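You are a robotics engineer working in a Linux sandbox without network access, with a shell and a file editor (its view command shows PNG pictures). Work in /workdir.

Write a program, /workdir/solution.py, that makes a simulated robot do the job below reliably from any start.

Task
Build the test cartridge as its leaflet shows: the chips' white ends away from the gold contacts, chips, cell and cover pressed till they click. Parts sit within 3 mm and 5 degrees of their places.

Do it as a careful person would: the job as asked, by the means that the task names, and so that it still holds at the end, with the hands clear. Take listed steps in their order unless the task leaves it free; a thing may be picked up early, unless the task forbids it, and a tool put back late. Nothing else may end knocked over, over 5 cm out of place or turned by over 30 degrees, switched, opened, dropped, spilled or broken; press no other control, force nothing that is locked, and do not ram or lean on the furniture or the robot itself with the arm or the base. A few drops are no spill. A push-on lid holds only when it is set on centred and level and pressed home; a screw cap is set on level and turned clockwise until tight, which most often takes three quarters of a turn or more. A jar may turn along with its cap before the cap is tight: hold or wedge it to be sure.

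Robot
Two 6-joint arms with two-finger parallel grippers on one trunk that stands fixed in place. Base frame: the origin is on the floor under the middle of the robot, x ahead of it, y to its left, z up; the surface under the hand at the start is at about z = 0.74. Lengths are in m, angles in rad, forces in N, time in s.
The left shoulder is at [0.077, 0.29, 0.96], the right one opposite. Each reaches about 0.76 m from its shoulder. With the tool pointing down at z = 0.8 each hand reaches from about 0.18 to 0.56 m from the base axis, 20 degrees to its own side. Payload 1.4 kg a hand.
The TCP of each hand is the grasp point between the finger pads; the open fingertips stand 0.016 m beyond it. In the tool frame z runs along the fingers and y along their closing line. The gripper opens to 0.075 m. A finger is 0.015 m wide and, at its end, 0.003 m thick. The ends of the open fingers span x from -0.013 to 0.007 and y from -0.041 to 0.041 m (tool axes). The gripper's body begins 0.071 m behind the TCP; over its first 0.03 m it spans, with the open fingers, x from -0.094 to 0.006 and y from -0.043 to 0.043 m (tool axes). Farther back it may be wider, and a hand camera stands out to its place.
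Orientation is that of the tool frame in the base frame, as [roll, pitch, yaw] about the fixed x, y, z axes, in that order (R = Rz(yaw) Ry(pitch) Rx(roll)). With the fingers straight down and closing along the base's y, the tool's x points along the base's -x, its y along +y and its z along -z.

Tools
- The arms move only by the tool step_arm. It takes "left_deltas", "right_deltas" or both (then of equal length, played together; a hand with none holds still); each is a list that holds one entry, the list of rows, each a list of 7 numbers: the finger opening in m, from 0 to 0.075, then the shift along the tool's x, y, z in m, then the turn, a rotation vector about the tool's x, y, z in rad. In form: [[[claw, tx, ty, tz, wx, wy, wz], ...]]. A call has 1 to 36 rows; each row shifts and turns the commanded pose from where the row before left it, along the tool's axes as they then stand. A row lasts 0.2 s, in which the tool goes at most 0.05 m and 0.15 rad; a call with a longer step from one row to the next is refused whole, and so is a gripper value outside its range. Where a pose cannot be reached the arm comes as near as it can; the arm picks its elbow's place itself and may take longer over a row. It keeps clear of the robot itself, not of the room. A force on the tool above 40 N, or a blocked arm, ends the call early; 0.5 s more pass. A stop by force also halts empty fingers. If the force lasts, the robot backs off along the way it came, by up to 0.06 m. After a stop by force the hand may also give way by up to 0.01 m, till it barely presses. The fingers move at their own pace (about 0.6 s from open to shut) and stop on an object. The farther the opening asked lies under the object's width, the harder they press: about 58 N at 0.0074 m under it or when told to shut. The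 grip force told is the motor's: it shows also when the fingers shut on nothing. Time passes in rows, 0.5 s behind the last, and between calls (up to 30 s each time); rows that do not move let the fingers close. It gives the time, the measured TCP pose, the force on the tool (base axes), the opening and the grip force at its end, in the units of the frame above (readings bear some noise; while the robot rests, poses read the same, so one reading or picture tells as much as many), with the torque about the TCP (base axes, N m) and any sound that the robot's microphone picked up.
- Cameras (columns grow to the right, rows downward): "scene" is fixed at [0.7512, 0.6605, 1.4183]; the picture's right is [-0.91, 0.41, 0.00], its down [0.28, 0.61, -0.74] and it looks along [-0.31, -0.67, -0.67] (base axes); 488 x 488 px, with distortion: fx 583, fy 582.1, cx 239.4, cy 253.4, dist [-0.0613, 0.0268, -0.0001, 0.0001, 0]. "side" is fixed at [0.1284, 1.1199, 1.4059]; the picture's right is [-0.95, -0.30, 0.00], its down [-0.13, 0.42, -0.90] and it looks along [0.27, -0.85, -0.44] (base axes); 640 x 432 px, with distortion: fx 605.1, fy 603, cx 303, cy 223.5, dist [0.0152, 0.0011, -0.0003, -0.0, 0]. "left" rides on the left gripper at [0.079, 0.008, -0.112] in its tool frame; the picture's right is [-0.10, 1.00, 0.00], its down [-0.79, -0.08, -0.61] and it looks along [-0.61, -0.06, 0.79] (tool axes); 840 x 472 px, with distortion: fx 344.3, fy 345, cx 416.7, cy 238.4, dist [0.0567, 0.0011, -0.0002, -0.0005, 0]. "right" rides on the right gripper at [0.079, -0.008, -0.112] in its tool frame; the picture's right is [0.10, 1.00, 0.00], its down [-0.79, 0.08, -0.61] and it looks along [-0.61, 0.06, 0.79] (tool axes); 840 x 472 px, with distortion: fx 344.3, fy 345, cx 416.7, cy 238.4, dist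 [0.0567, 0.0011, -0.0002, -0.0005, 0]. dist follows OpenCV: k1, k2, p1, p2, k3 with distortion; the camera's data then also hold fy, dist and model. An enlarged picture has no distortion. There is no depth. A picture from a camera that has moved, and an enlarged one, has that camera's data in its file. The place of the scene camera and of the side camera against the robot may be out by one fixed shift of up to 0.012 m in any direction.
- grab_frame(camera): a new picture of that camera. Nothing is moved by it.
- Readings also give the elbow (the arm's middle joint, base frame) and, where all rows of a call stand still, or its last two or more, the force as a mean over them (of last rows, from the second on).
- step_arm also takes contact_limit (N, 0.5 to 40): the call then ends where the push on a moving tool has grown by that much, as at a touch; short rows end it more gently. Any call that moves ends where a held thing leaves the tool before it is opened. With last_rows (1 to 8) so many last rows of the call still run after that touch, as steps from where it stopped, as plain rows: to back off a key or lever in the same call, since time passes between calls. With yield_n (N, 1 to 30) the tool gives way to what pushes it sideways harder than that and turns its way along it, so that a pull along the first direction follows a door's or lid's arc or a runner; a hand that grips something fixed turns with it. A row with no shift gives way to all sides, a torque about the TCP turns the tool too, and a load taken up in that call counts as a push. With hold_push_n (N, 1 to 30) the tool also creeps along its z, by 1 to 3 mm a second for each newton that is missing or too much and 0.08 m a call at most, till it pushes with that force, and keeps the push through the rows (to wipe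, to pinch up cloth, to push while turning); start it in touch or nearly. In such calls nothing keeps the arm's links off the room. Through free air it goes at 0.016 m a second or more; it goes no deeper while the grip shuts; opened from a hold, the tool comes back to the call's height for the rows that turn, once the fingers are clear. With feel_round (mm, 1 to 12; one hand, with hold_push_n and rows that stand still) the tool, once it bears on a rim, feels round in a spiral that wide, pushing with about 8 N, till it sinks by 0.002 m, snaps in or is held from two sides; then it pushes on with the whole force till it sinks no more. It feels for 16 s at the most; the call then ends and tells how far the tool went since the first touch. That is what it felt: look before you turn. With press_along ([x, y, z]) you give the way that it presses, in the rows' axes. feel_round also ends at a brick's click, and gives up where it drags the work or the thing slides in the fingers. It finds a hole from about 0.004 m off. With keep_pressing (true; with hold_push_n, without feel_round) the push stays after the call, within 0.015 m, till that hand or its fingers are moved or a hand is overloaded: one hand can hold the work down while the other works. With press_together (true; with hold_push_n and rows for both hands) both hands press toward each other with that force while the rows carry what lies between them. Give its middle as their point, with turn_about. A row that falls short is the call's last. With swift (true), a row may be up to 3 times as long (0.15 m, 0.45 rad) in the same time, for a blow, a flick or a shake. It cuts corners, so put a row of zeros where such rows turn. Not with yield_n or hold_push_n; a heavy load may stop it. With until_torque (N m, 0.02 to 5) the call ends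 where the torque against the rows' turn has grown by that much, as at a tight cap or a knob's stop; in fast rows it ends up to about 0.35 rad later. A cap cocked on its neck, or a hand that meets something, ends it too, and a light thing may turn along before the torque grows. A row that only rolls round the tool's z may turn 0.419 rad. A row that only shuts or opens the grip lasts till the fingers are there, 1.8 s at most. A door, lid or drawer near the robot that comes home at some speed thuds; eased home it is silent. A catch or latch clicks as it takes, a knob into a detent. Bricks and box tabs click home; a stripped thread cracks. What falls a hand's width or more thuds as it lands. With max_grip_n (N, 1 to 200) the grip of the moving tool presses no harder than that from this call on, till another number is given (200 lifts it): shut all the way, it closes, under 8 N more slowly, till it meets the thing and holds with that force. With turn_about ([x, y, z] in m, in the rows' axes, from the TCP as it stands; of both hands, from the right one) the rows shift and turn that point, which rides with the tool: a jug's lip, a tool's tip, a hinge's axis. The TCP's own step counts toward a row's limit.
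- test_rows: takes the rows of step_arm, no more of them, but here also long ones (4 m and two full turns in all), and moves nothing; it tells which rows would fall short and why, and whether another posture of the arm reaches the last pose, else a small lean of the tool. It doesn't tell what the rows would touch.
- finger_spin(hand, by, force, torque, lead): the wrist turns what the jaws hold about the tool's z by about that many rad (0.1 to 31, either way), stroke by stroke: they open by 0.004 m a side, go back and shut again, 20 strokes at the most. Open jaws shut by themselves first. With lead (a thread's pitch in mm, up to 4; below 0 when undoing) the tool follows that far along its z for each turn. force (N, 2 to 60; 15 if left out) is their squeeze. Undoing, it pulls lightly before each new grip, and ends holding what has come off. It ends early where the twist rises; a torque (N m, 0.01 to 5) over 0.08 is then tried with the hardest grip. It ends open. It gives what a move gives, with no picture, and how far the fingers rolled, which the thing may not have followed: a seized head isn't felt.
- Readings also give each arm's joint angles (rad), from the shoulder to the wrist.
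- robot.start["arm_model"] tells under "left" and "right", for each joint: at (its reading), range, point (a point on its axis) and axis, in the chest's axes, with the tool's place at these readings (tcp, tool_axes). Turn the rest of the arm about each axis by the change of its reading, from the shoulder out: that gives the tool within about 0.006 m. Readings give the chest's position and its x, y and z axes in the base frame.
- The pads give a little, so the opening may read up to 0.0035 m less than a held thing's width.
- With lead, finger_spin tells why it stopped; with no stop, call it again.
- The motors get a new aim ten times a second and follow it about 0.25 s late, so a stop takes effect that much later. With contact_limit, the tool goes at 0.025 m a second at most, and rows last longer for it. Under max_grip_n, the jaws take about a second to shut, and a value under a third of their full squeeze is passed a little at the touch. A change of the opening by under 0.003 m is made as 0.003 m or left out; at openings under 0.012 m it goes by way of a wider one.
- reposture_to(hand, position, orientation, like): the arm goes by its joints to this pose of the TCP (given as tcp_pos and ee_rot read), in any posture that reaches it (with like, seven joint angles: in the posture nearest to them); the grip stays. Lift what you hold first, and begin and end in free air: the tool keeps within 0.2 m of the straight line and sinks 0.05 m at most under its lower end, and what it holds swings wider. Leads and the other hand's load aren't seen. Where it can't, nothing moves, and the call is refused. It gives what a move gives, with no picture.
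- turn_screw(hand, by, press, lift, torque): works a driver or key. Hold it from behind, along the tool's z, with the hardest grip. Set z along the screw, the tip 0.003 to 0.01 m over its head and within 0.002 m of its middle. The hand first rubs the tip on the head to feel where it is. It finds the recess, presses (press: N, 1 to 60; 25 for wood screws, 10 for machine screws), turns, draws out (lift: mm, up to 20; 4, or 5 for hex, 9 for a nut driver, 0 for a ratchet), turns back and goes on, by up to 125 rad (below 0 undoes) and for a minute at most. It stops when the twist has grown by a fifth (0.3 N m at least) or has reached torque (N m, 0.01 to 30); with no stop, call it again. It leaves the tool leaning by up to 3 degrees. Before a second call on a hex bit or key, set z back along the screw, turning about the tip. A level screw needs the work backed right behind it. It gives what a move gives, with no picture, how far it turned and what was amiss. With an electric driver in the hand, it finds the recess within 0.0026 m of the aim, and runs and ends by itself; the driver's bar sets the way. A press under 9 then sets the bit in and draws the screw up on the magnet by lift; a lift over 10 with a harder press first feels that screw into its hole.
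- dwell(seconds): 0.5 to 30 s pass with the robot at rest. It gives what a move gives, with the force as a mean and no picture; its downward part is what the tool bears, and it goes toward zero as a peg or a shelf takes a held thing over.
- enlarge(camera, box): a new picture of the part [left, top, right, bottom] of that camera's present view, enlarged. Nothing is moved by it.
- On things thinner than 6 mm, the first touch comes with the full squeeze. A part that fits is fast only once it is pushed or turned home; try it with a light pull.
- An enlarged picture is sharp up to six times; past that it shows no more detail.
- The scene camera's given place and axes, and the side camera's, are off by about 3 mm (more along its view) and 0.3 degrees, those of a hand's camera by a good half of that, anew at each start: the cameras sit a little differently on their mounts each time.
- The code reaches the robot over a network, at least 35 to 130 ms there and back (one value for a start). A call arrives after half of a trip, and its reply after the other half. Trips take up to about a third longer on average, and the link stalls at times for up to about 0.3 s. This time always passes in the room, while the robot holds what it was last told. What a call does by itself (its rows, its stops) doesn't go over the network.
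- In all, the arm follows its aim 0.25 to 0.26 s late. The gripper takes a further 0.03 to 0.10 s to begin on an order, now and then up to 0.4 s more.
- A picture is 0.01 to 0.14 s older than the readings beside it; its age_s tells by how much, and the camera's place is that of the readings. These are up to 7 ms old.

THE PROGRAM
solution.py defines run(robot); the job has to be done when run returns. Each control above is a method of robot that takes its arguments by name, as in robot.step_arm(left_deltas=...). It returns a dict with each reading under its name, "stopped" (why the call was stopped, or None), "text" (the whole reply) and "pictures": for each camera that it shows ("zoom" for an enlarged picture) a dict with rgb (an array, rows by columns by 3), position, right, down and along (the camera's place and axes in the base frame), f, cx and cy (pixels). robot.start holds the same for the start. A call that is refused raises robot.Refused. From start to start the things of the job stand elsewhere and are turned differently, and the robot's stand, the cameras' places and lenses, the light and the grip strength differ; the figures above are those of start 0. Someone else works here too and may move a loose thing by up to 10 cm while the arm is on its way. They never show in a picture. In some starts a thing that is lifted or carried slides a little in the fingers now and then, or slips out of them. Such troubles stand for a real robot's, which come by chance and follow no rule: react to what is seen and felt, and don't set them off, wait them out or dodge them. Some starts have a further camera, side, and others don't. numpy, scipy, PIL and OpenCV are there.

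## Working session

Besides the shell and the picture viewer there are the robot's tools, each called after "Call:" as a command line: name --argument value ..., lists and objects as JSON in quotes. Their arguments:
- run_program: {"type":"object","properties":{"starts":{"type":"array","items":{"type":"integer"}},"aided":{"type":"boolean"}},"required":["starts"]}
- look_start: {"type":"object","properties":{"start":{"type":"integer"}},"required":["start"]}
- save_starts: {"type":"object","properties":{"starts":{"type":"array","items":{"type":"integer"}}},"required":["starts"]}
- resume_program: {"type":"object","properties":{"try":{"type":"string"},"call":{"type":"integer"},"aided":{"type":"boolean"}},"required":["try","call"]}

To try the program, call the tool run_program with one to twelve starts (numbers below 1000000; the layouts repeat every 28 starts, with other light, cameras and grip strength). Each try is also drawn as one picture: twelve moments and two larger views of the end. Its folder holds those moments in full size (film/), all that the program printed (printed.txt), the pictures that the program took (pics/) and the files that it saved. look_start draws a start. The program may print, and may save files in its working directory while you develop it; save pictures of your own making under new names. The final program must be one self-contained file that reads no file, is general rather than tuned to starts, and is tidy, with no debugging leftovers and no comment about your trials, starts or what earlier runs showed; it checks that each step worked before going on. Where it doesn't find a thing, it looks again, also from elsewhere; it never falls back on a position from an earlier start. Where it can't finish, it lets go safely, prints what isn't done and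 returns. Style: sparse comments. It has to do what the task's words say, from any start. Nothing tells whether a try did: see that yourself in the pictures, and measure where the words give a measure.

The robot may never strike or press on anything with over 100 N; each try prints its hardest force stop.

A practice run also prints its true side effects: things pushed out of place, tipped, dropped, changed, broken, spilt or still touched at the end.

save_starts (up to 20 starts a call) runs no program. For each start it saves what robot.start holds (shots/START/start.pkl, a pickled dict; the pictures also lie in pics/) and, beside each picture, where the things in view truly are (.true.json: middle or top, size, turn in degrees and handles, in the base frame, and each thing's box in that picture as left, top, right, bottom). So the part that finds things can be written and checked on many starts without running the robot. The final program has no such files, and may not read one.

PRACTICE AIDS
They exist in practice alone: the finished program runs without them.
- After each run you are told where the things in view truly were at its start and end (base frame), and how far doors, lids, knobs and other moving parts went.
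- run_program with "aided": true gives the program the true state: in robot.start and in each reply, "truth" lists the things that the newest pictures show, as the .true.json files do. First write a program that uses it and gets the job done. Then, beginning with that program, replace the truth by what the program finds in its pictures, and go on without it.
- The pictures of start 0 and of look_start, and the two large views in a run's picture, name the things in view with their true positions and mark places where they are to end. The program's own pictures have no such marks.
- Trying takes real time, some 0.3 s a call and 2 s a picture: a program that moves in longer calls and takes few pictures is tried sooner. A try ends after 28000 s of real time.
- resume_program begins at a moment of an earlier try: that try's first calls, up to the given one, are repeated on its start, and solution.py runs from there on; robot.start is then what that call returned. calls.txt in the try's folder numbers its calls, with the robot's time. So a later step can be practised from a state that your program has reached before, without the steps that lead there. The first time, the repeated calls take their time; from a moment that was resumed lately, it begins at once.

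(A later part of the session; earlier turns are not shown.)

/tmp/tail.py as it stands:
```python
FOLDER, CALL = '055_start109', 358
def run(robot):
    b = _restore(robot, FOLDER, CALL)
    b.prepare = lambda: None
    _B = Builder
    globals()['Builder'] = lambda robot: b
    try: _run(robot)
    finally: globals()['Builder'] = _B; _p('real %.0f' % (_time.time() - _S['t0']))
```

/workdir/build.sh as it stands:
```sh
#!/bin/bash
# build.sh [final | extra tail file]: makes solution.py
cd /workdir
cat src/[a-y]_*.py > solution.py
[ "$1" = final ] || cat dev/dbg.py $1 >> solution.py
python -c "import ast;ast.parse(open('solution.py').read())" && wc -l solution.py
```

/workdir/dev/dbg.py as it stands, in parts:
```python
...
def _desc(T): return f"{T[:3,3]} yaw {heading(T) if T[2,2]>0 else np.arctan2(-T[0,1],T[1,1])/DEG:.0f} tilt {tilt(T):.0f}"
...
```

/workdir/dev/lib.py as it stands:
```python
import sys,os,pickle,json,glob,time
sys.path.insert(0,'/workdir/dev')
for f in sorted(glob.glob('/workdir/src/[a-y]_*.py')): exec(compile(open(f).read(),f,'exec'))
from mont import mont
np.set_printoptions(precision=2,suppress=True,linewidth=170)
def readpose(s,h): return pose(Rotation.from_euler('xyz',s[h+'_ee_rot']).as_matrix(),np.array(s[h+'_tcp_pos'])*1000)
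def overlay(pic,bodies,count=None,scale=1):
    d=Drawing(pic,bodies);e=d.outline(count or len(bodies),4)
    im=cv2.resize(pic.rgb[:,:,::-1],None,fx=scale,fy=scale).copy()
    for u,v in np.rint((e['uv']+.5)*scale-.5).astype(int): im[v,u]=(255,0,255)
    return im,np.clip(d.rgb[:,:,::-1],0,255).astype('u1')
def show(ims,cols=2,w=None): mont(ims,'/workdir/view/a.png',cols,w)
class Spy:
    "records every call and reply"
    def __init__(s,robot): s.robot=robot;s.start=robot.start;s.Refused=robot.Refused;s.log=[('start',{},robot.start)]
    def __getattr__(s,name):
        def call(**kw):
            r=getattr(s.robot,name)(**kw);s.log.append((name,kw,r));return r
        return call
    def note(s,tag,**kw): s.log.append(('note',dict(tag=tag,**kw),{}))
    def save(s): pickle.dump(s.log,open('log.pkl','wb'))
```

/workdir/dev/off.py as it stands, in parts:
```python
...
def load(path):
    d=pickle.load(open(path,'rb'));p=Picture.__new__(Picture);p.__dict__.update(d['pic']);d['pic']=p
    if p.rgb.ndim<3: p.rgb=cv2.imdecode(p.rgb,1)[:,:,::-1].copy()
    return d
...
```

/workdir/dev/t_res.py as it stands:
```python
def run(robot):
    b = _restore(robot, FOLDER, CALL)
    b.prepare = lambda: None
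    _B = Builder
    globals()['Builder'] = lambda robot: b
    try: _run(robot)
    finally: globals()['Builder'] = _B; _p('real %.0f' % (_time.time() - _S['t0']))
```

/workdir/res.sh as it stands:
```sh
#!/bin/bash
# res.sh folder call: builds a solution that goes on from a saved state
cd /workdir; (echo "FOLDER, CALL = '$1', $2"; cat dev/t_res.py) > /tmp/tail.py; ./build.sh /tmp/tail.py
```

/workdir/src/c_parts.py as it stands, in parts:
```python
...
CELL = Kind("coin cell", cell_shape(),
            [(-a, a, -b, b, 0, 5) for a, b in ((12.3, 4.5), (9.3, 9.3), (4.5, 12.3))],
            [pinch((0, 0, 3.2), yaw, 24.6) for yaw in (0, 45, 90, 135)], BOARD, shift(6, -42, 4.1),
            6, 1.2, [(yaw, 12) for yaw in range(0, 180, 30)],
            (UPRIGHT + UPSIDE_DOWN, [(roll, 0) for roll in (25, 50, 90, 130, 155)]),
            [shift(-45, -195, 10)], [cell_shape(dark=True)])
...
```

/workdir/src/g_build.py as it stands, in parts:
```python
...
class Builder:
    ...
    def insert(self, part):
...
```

```bash
cd /workdir && awk -F'[][]' '$2+0<=460' runs/058_start109/log.txt | cut -c1-170; ./res.sh 054_start109 300
```

```text
[358] PICK coin cell [497.3 -79.2 757.8] yaw -21 tilt 180 t=477 real=11
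[361]   close right w 24.6 [492.7 -81.7 768. ] yaw 23 tilt 139
[367]   home 3 [1.8 0.3 1.3] [ 1.1  0.1 -0.2] [ 0.1  0.4 -0.2  0.1  0.4 -2.2] look 0.80
[370]   gripped 22.7 [ 0.2  2.   0.2 -0.2  0.3 -3.7]
[372] HAND_OVER coin cell [496.8 -79.5 770.2] yaw -17 tilt 179 t=495 real=31
[378]   read True coin cell -> coin cell [-2.2  4.8  0.4 -2.6  3.4  0.9]
[378]   close left w 24.6 [363.9  16.7 835.2] yaw -59 tilt 104
[382]   home 2 [-0.8  1.3  1.9] [-0.   0.4 -0.5  0.5  0.2 -0.2] look 0.82
[387]   gripped 22.7 [ 0.3 -0.4 -0.3  0.1 -0.1 -0.6]
[391] LAY_DOWN coin cell [371.9  -1.7 833.8] yaw -56 tilt 89 t=524 real=73
[400] PICK coin cell [376.   -6.9 736.9] yaw 0 tilt 0 t=535 real=96
[404]   close right w 24.6 [374.9 -10.3 758.7] yaw 90 tilt 155
[406]   home 1  [ 0.7 -0.7  0.8 -0.3 -0.2 -0.1] look 0.78
[416]   SHUT 0.0@759.0 31.1@758.5 0.0@757.6 31.1@757.5 0.0@756.0 30.8@757.1
[416]   gripped 30.8 [ 9.1  2.1 -1.4  0.5 -2.3  0.2]
[416] Trouble: the fingers missed the coin cell
[416] RECOVER t=560 real=128
[419] kit [522.3  30.6 751. ] yaw 0 tilt 0 0.0
[419] PICK coin cell [374.7  -7.2 740.4] yaw -0 tilt 0 t=565 real=135
[422]   find coin cell False [ 1.4  3.7 11.7  6.9  0.2  1.4] 0.48 103
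[424]   find coin cell True [  0.9  18.9   0.2  -0.1   0.2 -11.5] 0.94 58
[424]   close right w 24.6 [375.1   8.9 758.8] yaw 78 tilt 155
[428]   home 2 [ 1.1 -1.3  0.6] [-0.3 -0.4  0.9  0.  -0.1  0.2] look 0.77
[431]   gripped 23.2 [-0.7 -0.3 -0.3  0.1 -0.1  0.3]
[433] INSERT coin cell [374.6  12.9 754. ] yaw -12 tilt 0 t=580 real=164
[440]   home 2 [ 0.4 -0.7  0.3] [ 0.2  0.4  1.3 -0.1  0.2  0.2] look 0.84
[442]   misfit [0.2 1.3 0.2] [ 0.  -0.1  1.3 -0.2  0.   0.2]
[445]   *** heard: snap
[449]   bear False [-0. -0.  5.] [ 3.  1. 13.] [ 1.  1. 14.] grip 44 [513.  -17.7 781.7] yaw 90 tilt 155
[452] misfit [0.4 0.5 0.4] [ 0.  -0.4  0.5  0.4 -0.  -0.1]
[452] PICK cover [577.3 -97.7 752. ] yaw -101 tilt 0 t=600 real=203
[455]   close right w 58.0 [574.1 -97.5 775.7] yaw -11 tilt 150
[459]   home 2 [ 0.5 -1.2  3.1] [-0.9  0.5 -0.2 -0.1  0.1 -0.1] look 0.89
2384 solution.py
```

Call:
resume_program --try "054_start109" --call 300

```text
start 109: the program ran to its end; ended at 621 s after 185 calls; force stops 0; side effects: none; picture: runs/059_start109/film.png
truly, at the start (base frame, m): cartridge board middle [0.573, 0.205, 0.767], turned -90.0 degrees; program chip middle [0.437, 0.223, 0.756], turned 115.0 degrees; picture chip middle [0.5, 0.296, 0.756], turned -136.0 degrees; memory chip middle [0.437, 0.008, 0.756], turned 153.0 degrees; logic chip middle [0.48, -0.105, 0.763], turned -90.0 degrees; coin cell middle [0.48, -0.175, 0.763], turned -90.0 degrees; cartridge cover middle [0.581, -0.107, 0.761], turned 169.0 degrees
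truly, at the end (base frame, m): cartridge board middle [0.511, 0.02, 0.762], turned -90.0 degrees; program chip middle [0.515, 0.065, 0.765], turned -90.0 degrees; picture chip middle [0.515, 0.042, 0.765], turned -90.0 degrees; memory chip middle [0.515, 0.019, 0.766], turned -90.0 degrees; logic chip middle [0.515, 0.0, 0.765], turned -89.0 degrees; coin cell middle [0.517, -0.022, 0.765], turned -90.0 degrees; cartridge cover middle [0.511, 0.02, 0.764], turned -90.0 degrees
[422] Trouble: stopped in row 6 (right hand): the held thing left the tool; the commanded pose is now the measured one
[485] The cartridge is built.
```

```bash
cd /workdir && ls runs/058_start109 | grep "^[od]\(39\|40\|41\|42\)" | tr '\n' ' '; cat > /tmp/t10.py <<'E'
import sys; sys.path.insert(0,'/workdir/dev')
from off import *
ims=[]
for f in sorted(glob.glob('/workdir/runs/058_start109/d*_find.pkl')):
    if 392<=int(f[-12:-9])<=424:
        d=load(f); sys.stdout.write(f"{f[-13:]} {_desc(d['result'][0])} {d['result'][1]:.2f} {d['result'][2]}\n"); ims.append(overlay(d['pic'],[(CELL.shape,d['result'][0])])[0])
show(ims,3,520)
E
rm -f view/a.png; cd /tmp; python t10.py
```

```text
d391_find.pkl d394_find.pkl d400_find.pkl d404_find.pkl d406_find.pkl d408_find.pkl d422_find.pkl d424_find.pkl d426_find.pkl d428_find.pkl o406_6.jpg o416_7.jpg o422_8.jpg o424_9.jpg o428_0.jpg d394_find.pkl [379.19  -5.69 761.11] yaw 1 tilt 3 0.90 109
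d400_find.pkl [375.99  -6.86 736.87] yaw 0 tilt 0 0.91 85
d404_find.pkl [374.9   -7.38 740.51] yaw 0 tilt 0 0.95 133
d406_find.pkl [375.08  -7.43 740.39] yaw -0 tilt 0 0.96 195
d408_find.pkl [374.71  -7.15 740.35] yaw -0 tilt 0 0.96 214
d422_find.pkl [376.12  -3.47 752.07] yaw 1 tilt 7 0.48 103
d424_find.pkl [375.62  11.75 740.58] yaw -12 tilt 0 0.94 58
```

View /workdir/view/a.png

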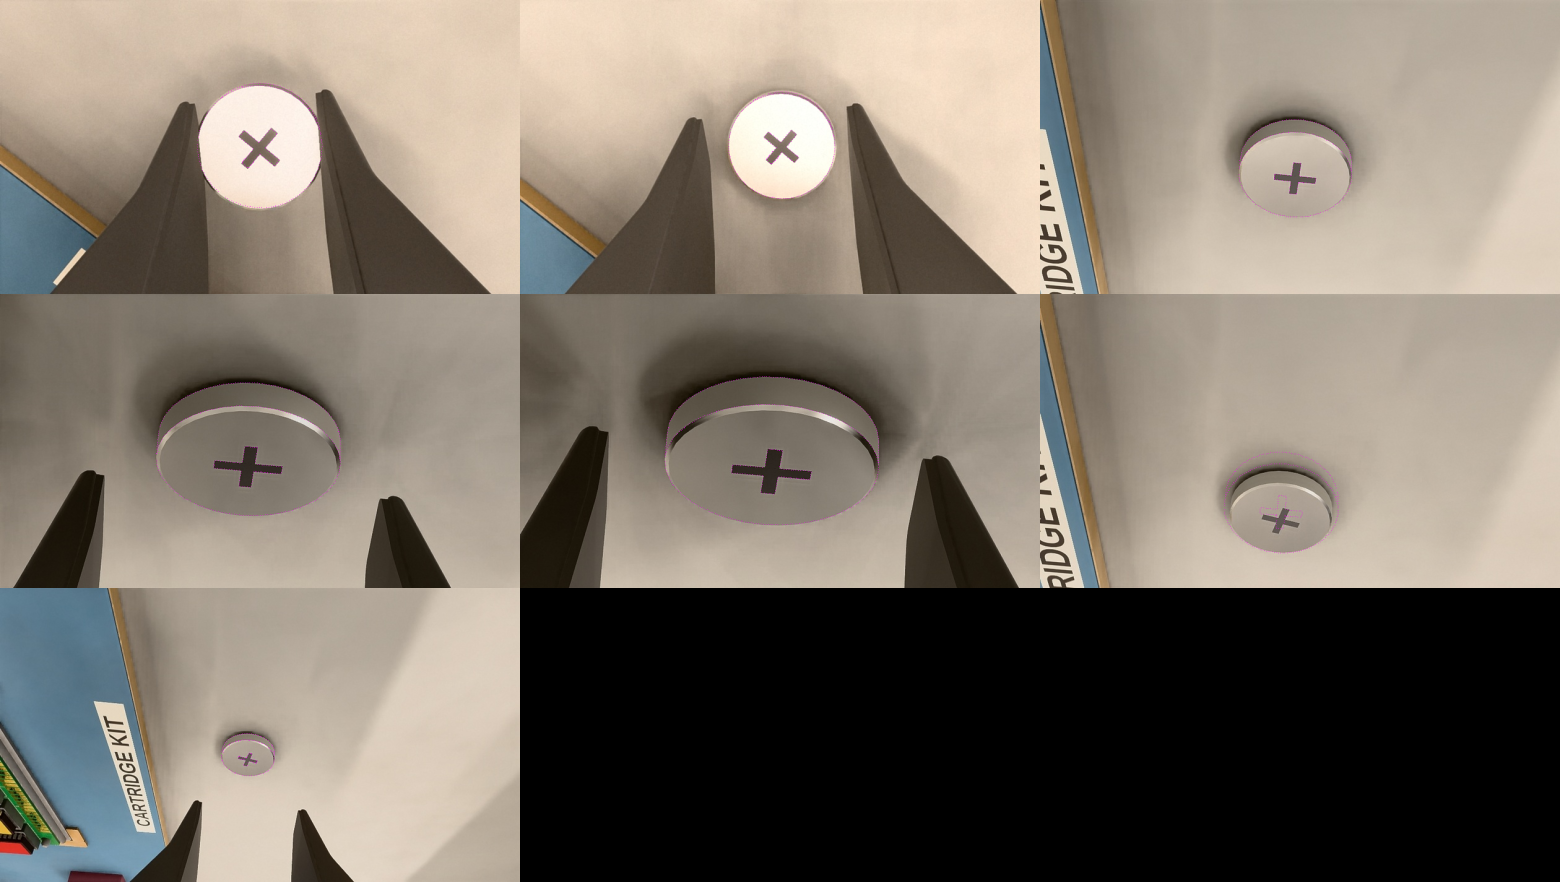

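```bash
cd /workdir && cp -r src /tmp/src_before_tidy && awk 'length>100 {print FILENAME":"FNR": "$0}' src/*.py; cat dev/ed.py; which black ruff flake8 pycodestyle pyflakes
```

```text
src/a_geom.py:115:         x, y, z = np.abs(T[:3, :3].astype("f4") @ P + T[:3, 3:].astype("f4")) - half[:, None].astype("f4")
src/b_vision.py:138:         light = np.where(self.shiny[:-1], 0.8, 0.66 + 0.34 * np.clip(n[keep] @ pic.T[2, :3], -0.3, 1))
src/b_vision.py:210:         weight = self.weight[quad[edge]] * np.minimum(1, 0.3 + length[edge] / step) / (1 + either_way)
src/b_vision.py:211:         return dict(C=C[ok], uv=uv[ok], normal=normal[ok], either_way=either_way[ok], weight=weight[ok])
src/b_vision.py:307:             w = weight * (good.clip(0.4, 1) - 0.4) / 0.6 / (1 + ((offset - J @ d) / width) ** 2) ** 2
src/b_vision.py:328:         tries = seeds[rng.integers(len(seeds), size=500)] + size * rng.normal(size=(500, 6)) @ root.T
src/c_parts.py:26:             s.patch(x + 1.4 - length, x - 1.4 + length, y + row - 0.8, y + row + 0.8, 12.12, (50, 10, 12))
src/c_parts.py:66:         s.walls(*(rect(4 - length, 4 + length, y - width, y + width, z) for z in (floor, top)), SLATE)
src/c_parts.py:215:     boxes: the room it takes. jaws: its pinches. seat: its place, in the part that it goes on. hover: the height over that place
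src/c_parts.py:244:     return before, after, width + abs(skew) / 4 + abs(roll) / 10, cost + abs(skew) / 6 + abs(roll) / 3
src/c_parts.py:248:     jaws = [pinch((0, 0, 7.6), 90, 36.5), *[pinch((x, 0, 7.6), 0, 15.8, abs(x) / 8) for x in (0, 8, -8)]]
src/c_parts.py:264:               *[pinch((4, -1, 5.6), 90, 38, 0, skew) for skew in (0, -8, 8, -15, 15)]], SHELL, shift(z=7), 9.5,
src/c_parts.py:271:                   [pinch((0, 0, 7.6), 0, 8.2), pinch((0, 0, 7.6), 90, 26.4)], BOARD, shift(4, -19.5, 1.9),
src/c_parts.py:283:                 for y in (-42, 42) for skew in (0, -15, 15) for roll in (0, -8, 8)], SHELL, shift(z=2.76), 8, 1.5,
src/d_arm.py:53:             q = joints_for(self.hand, shift(*(0.1 * ([60, 300 * HANDS[self.hand], 960] - T[:3, 3]))) @ T)
src/d_arm.py:76:             [self.kernel(a[0], b[0]) + a[2] * (a is b) for b in self.sightings] for a in self.sightings]))
src/d_arm.py:167:         return self.command([*rise, aside, *between(aside, start, 2, 5), *between(start, aim, 2.4, 5)])
src/d_arm.py:170:         return self.command([shift(*np.multiply(d, (k + 1) / steps)) @ self.aim for k in range(steps)],
src/d_arm.py:182:         """Rows through the aims, slower where the arm is so stretched that its errors change fast."""
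src/d_arm.py:184:         errors = joints_for(self.hand, swivelled(poses, self.drift[3:])) - joints_for(self.hand, poses)
src/d_arm.py:185:         changes = np.nan_to_num(np.abs(np.diff(errors, axis=0)).max(1) / self.SETTLING, nan=4).clip(0, 12)
src/d_arm.py:200:             reply = self.link.call("step_arm", **{f"{self.hand}_deltas": [rows[k:k + 36]]}, **options)
src/d_arm.py:214:                            orientation=Rotation.from_matrix(self.aim[:3, :3]).as_euler("xyz").tolist())
src/e_scene.py:106:     votes = np.where((b > 1.2 * r) & (g > 1.15 * r) & (b < 1.7 * g), 1, -0.3 * pic.shows(P)).astype("f4")
src/e_scene.py:112:         _, best, _, (j, i) = cv2.minMaxLoc(cv2.filter2D(votes, -1, mat, borderType=cv2.BORDER_CONSTANT))
src/e_scene.py:156:         self.fastened = []  # kinds that have clicked home, and now go with the part that they are on
src/e_scene.py:219:         return any(((np.abs(P - [x, y, 7]) < [a, b, 4.5]).all(1)).any() and norm(T[:2, 3] - [x, y]) > 3
src/e_scene.py:294:         fits = [(fit_pose([pic], shapes, guess, variance(spread, spread, lean, turning), others, radii),
src/e_scene.py:314:             fit = max(fit, self.fit(part.kind, part.T, pic, spread, turning, part), key=lambda f: f.score * f.sure())
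src/e_scene.py:369:             if any(self.in_sight(wide, Part(first, self.kit @ T).around(0)) < 0.3 for T in first.homes):
src/e_scene.py:419:         _, most, _, peak = cv2.minMaxLoc(cv2.GaussianBlur(strange.astype("f4"), (0, 0), 0.45 * size))
src/e_scene.py:423:         if (np.abs(apply(inv(self.seat(SHELL)), pic.on_level(peak, level + 15)))[:2] < [29, 62]).all():
src/e_scene.py:428:         found, known = [], [apply(T, k.middle) for p in self.parts for k, T in self.members(p.kind, p.T)]
src/f_plan.py:62:         """The cost of pushing the part home with each grip, or of setting it on with a given one."""
src/f_plan.py:80:         P = np.swapaxes(places[:, :3, :3] @ lattice((x0, x1, y0, y1, 2, 13), 13).T + places[:, :3, 3:], 1, 2)
src/f_plan.py:100:             best = np.minimum(best, (costs + at_seat[hand][k] + kind.costs[k]).min(1, initial=np.inf))
src/f_plan.py:109:         here = {hand: self.grip_cost(hand, part, T, self.SPARE_TO_TAKE) + kind.costs for hand in HANDS}
src/f_plan.py:112:         total = {hand: here[hand] + np.where(from_below > -0.3, passing, at_seat[hand]) for hand in HANDS}
src/f_plan.py:120:                                             here[hand][k] + self.REGRIP + costs.min(0, initial=np.inf))
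src/f_plan.py:124:         """Where to lay the held part, upright for a better grip or else in a given rest; the cost."""
src/f_plan.py:135:                     + self.grip_cost(hand, part, places[k], self.SPARE_TO_LEAVE, grip)[0], places[k])
src/f_plan.py:142:         rests += [pose((tool_pose((0, 0, 0), 0, lean) @ part.held)[:3, :3], 0) for lean in (-25, 5, 35)]
src/f_plan.py:154:         tools, widths = map(np.array, zip(*[(top @ turn(z=yaw + flip) @ tip, width) for yaw, width in kind.presses
src/f_plan.py:167:         corners, middle, solids = apply(part.T, part.kind.corners), part.middle(), self.scene.solids(part)
src/f_plan.py:170:         for angle, level in itertools.product(range(0, 360, 30), np.arange(low + 2.5, corners[:, 2].max() - 2, 2.5)):
src/f_plan.py:173:             goal = apply(shift(*(behind + 6) * way + [0, 0, 5]) @ part.T, lattice(part.kind.bounds, 8))
src/f_plan.py:174:             there = shortfall(clearance(goal, solids), 12) + abs(goal[:, 0].mean() - 400) / 50 + (level - low) / 3
src/f_plan.py:177:                 costs = np.max([self.work_cost(hand, shift(*s * way) @ tools, np.zeros(len(tools)), 0, solids)
src/f_plan.py:179:                 options.append((costs.min() + there, hand, tools[costs.argmin()], (behind + 12) * way))
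src/f_plan.py:186:                           for y in range(-255, 256, 15) for yaw in range(-90, 91, 30) for tip in TIPS[7::2]])
src/f_plan.py:189:         costs = np.linalg.norm(tools[:, :3, 3] - part.middle(), axis=1) / 30 + self.reach_cost(hand, tools)
src/f_plan.py:195:             if busy.query(P)[0].min() > 42 and clearance(P + [0, 0, 8], solids[:1] + solids[2:]) > 8:
src/f_plan.py:210:             costs[k] += crowding(min(room, 20) - 4.5) + crowding(2 * clearance(P[1], solids_at(np.eye(4), kind.boxes)))
src/f_plan.py:221:         cost[ok] += np.where((P[..., 2].min(1) > self.scene.kit[2, 3] + 38) & (P[..., 0].min(1) > 200),
src/f_plan.py:233:         costs = self.posture_cost(part.arm.hand, poses @ inv(part.held), middles) + middles[:, 2] / 50
src/f_plan.py:240:             total = costs[near] + self.posture_cost(taker, poses[near] @ kind.holds[k], middles[near])
src/g_build.py:9:              (600, 400), (600, 50), (330, 250)]  # looked at in turn, they show the bench within reach
src/g_build.py:137:             pic = self.scene.look(arm, focus, part.kind.on is BOARD) if at_work else arm.shoot(focus)
src/g_build.py:176:         """From a little way off along back: lines the fingers up with grip G, moves in and shuts."""
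src/g_build.py:180:         hover = next((h for h in clear + np.arange(0, 24, 4) if clearance(P + h * back, solids) > 5), clear)
src/g_build.py:182:         out = self.home(arm, lambda: arm.T, lambda: shift(*hover * back) @ part.T @ G, marks, back, 1.2,
src/g_build.py:189:             if -0.9 - 0.1 * attempt < deep < 1.2 + 0.5 * attempt and norm(off) < 2.8 + 0.4 * attempt:
src/g_build.py:371:             out = self.home(arm, lambda: part.T, above, kind.feet, up, 0.7 if kind.on is SHELL else 0.5, observe)
src/g_build.py:378:                     self.bear_down(arm, part, self.COVER_FORCE if kind is COVER else self.PRESS_FORCES[0])
src/g_build.py:423:             if part.kind.presses and self.perched(part) and not (part.clicked and self.seated(part)):
src/g_build.py:468:         return min(todo, key=lambda p: -1 if self.perched(p) else min(map(np.min, self.plan.pick(p).values())))
src/g_build.py:501:     print("Not fitted: " + ", ".join(kind.name for kind in left) if left else "The cartridge is built.")
def sub(p,*pairs):
    p='/workdir/'+p;s=open(p).read()
    for a,b in zip(pairs[::2],pairs[1::2]):
        assert s.count(a)==1,(s.count(a),a)
        s=s.replace(a,b)
    open(p,'w').write(s)which: no black in (/usr/local/sbin:/usr/local/bin:/usr/sbin:/usr/bin:/sbin:/bin)
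which: no ruff in (/usr/local/sbin:/usr/local/bin:/usr/sbin:/usr/bin:/sbin:/bin)
which: no flake8 in (/usr/local/sbin:/usr/local/bin:/usr/sbin:/usr/bin:/sbin:/bin)
which: no pycodestyle in (/usr/local/sbin:/usr/local/bin:/usr/sbin:/usr/bin:/sbin:/bin)
which: no pyflakes in (/usr/local/sbin:/usr/local/bin:/usr/sbin:/usr/bin:/sbin:/bin)
```

```bash
cd /workdir; ls; cat build.sh; wc -l src/*.py; awk 'length>100 {print FILENAME":"FNR": "$0}' src/*.py
```

```text
build.sh
dev
last.sh
log.txt
mont.py
pics
res.sh
runs
shots
show.py
solution.py
src
start0
view
#!/bin/bash
# build.sh [final | extra tail file]: makes solution.py
cd /workdir
cat src/[a-y]_*.py > solution.py
[ "$1" = final ] || cat dev/dbg.py $1 >> solution.py
python -c "import ast;ast.parse(open('solution.py').read())" && wc -l solution.py
   171 src/a_geom.py
   336 src/b_vision.py
   286 src/c_parts.py
   224 src/d_arm.py
   450 src/e_scene.py
   244 src/f_plan.py
   501 src/g_build.py
  2212 total
src/a_geom.py:115:         x, y, z = np.abs(T[:3, :3].astype("f4") @ P + T[:3, 3:].astype("f4")) - half[:, None].astype("f4")
src/b_vision.py:138:         light = np.where(self.shiny[:-1], 0.8, 0.66 + 0.34 * np.clip(n[keep] @ pic.T[2, :3], -0.3, 1))
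src/b_vision.py:210:         weight = self.weight[quad[edge]] * np.minimum(1, 0.3 + length[edge] / step) / (1 + either_way)
src/b_vision.py:211:         return dict(C=C[ok], uv=uv[ok], normal=normal[ok], either_way=either_way[ok], weight=weight[ok])
src/b_vision.py:307:             w = weight * (good.clip(0.4, 1) - 0.4) / 0.6 / (1 + ((offset - J @ d) / width) ** 2) ** 2
src/b_vision.py:328:         tries = seeds[rng.integers(len(seeds), size=500)] + size * rng.normal(size=(500, 6)) @ root.T
src/c_parts.py:26:             s.patch(x + 1.4 - length, x - 1.4 + length, y + row - 0.8, y + row + 0.8, 12.12, (50, 10, 12))
src/c_parts.py:66:         s.walls(*(rect(4 - length, 4 + length, y - width, y + width, z) for z in (floor, top)), SLATE)
src/c_parts.py:215:     boxes: the room it takes. jaws: its pinches. seat: its place, in the part that it goes on. hover: the height over that place
src/c_parts.py:244:     return before, after, width + abs(skew) / 4 + abs(roll) / 10, cost + abs(skew) / 6 + abs(roll) / 3
src/c_parts.py:248:     jaws = [pinch((0, 0, 7.6), 90, 36.5), *[pinch((x, 0, 7.6), 0, 15.8, abs(x) / 8) for x in (0, 8, -8)]]
src/c_parts.py:264:               *[pinch((4, -1, 5.6), 90, 38, 0, skew) for skew in (0, -8, 8, -15, 15)]], SHELL, shift(z=7), 9.5,
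src/c_parts.py:271:                   [pinch((0, 0, 7.6), 0, 8.2), pinch((0, 0, 7.6), 90, 26.4)], BOARD, shift(4, -19.5, 1.9),
src/c_parts.py:283:                 for y in (-42, 42) for skew in (0, -15, 15) for roll in (0, -8, 8)], SHELL, shift(z=2.76), 8, 1.5,
src/d_arm.py:53:             q = joints_for(self.hand, shift(*(0.1 * ([60, 300 * HANDS[self.hand], 960] - T[:3, 3]))) @ T)
src/d_arm.py:76:             [self.kernel(a[0], b[0]) + a[2] * (a is b) for b in self.sightings] for a in self.sightings]))
src/d_arm.py:167:         return self.command([*rise, aside, *between(aside, start, 2, 5), *between(start, aim, 2.4, 5)])
src/d_arm.py:170:         return self.command([shift(*np.multiply(d, (k + 1) / steps)) @ self.aim for k in range(steps)],
src/d_arm.py:182:         """Rows through the aims, slower where the arm is so stretched that its errors change fast."""
src/d_arm.py:184:         errors = joints_for(self.hand, swivelled(poses, self.drift[3:])) - joints_for(self.hand, poses)
src/d_arm.py:185:         changes = np.nan_to_num(np.abs(np.diff(errors, axis=0)).max(1) / self.SETTLING, nan=4).clip(0, 12)
src/d_arm.py:200:             reply = self.link.call("step_arm", **{f"{self.hand}_deltas": [rows[k:k + 36]]}, **options)
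src/d_arm.py:214:                            orientation=Rotation.from_matrix(self.aim[:3, :3]).as_euler("xyz").tolist())
src/e_scene.py:106:     votes = np.where((b > 1.2 * r) & (g > 1.15 * r) & (b < 1.7 * g), 1, -0.3 * pic.shows(P)).astype("f4")
src/e_scene.py:112:         _, best, _, (j, i) = cv2.minMaxLoc(cv2.filter2D(votes, -1, mat, borderType=cv2.BORDER_CONSTANT))
src/e_scene.py:156:         self.fastened = []  # kinds that have clicked home, and now go with the part that they are on
src/e_scene.py:219:         return any(((np.abs(P - [x, y, 7]) < [a, b, 4.5]).all(1)).any() and norm(T[:2, 3] - [x, y]) > 3
src/e_scene.py:294:         fits = [(fit_pose([pic], shapes, guess, variance(spread, spread, lean, turning), others, radii),
src/e_scene.py:314:             fit = max(fit, self.fit(part.kind, part.T, pic, spread, turning, part), key=lambda f: f.score * f.sure())
src/e_scene.py:369:             if any(self.in_sight(wide, Part(first, self.kit @ T).around(0)) < 0.3 for T in first.homes):
src/e_scene.py:419:         _, most, _, peak = cv2.minMaxLoc(cv2.GaussianBlur(strange.astype("f4"), (0, 0), 0.45 * size))
src/e_scene.py:423:         if (np.abs(apply(inv(self.seat(SHELL)), pic.on_level(peak, level + 15)))[:2] < [29, 62]).all():
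src/e_scene.py:428:         found, known = [], [apply(T, k.middle) for p in self.parts for k, T in self.members(p.kind, p.T)]
src/f_plan.py:62:         """The cost of pushing the part home with each grip, or of setting it on with a given one."""
src/f_plan.py:80:         P = np.swapaxes(places[:, :3, :3] @ lattice((x0, x1, y0, y1, 2, 13), 13).T + places[:, :3, 3:], 1, 2)
src/f_plan.py:100:             best = np.minimum(best, (costs + at_seat[hand][k] + kind.costs[k]).min(1, initial=np.inf))
src/f_plan.py:109:         here = {hand: self.grip_cost(hand, part, T, self.SPARE_TO_TAKE) + kind.costs for hand in HANDS}
src/f_plan.py:112:         total = {hand: here[hand] + np.where(from_below > -0.3, passing, at_seat[hand]) for hand in HANDS}
src/f_plan.py:120:                                             here[hand][k] + self.REGRIP + costs.min(0, initial=np.inf))
src/f_plan.py:124:         """Where to lay the held part, upright for a better grip or else in a given rest; the cost."""
src/f_plan.py:135:                     + self.grip_cost(hand, part, places[k], self.SPARE_TO_LEAVE, grip)[0], places[k])
src/f_plan.py:142:         rests += [pose((tool_pose((0, 0, 0), 0, lean) @ part.held)[:3, :3], 0) for lean in (-25, 5, 35)]
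src/f_plan.py:154:         tools, widths = map(np.array, zip(*[(top @ turn(z=yaw + flip) @ tip, width) for yaw, width in kind.presses
src/f_plan.py:167:         corners, middle, solids = apply(part.T, part.kind.corners), part.middle(), self.scene.solids(part)
src/f_plan.py:170:         for angle, level in itertools.product(range(0, 360, 30), np.arange(low + 2.5, corners[:, 2].max() - 2, 2.5)):
src/f_plan.py:173:             goal = apply(shift(*(behind + 6) * way + [0, 0, 5]) @ part.T, lattice(part.kind.bounds, 8))
src/f_plan.py:174:             there = shortfall(clearance(goal, solids), 12) + abs(goal[:, 0].mean() - 400) / 50 + (level - low) / 3
src/f_plan.py:177:                 costs = np.max([self.work_cost(hand, shift(*s * way) @ tools, np.zeros(len(tools)), 0, solids)
src/f_plan.py:179:                 options.append((costs.min() + there, hand, tools[costs.argmin()], (behind + 12) * way))
src/f_plan.py:186:                           for y in range(-255, 256, 15) for yaw in range(-90, 91, 30) for tip in TIPS[7::2]])
src/f_plan.py:189:         costs = np.linalg.norm(tools[:, :3, 3] - part.middle(), axis=1) / 30 + self.reach_cost(hand, tools)
src/f_plan.py:195:             if busy.query(P)[0].min() > 42 and clearance(P + [0, 0, 8], solids[:1] + solids[2:]) > 8:
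src/f_plan.py:210:             costs[k] += crowding(min(room, 20) - 4.5) + crowding(2 * clearance(P[1], solids_at(np.eye(4), kind.boxes)))
src/f_plan.py:221:         cost[ok] += np.where((P[..., 2].min(1) > self.scene.kit[2, 3] + 38) & (P[..., 0].min(1) > 200),
src/f_plan.py:233:         costs = self.posture_cost(part.arm.hand, poses @ inv(part.held), middles) + middles[:, 2] / 50
src/f_plan.py:240:             total = costs[near] + self.posture_cost(taker, poses[near] @ kind.holds[k], middles[near])
src/g_build.py:9:              (600, 400), (600, 50), (330, 250)]  # looked at in turn, they show the bench within reach
src/g_build.py:137:             pic = self.scene.look(arm, focus, part.kind.on is BOARD) if at_work else arm.shoot(focus)
src/g_build.py:176:         """From a little way off along back: lines the fingers up with grip G, moves in and shuts."""
src/g_build.py:180:         hover = next((h for h in clear + np.arange(0, 24, 4) if clearance(P + h * back, solids) > 5), clear)
src/g_build.py:182:         out = self.home(arm, lambda: arm.T, lambda: shift(*hover * back) @ part.T @ G, marks, back, 1.2,
src/g_build.py:189:             if -0.9 - 0.1 * attempt < deep < 1.2 + 0.5 * attempt and norm(off) < 2.8 + 0.4 * attempt:
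src/g_build.py:371:             out = self.home(arm, lambda: part.T, above, kind.feet, up, 0.7 if kind.on is SHELL else 0.5, observe)
src/g_build.py:378:                     self.bear_down(arm, part, self.COVER_FORCE if kind is COVER else self.PRESS_FORCES[0])
src/g_build.py:423:             if part.kind.presses and self.perched(part) and not (part.clicked and self.seated(part)):
src/g_build.py:468:         return min(todo, key=lambda p: -1 if self.perched(p) else min(map(np.min, self.plan.pick(p).values())))
src/g_build.py:501:     print("Not fitted: " + ", ".join(kind.name for kind in left) if left else "The cartridge is built.")
```

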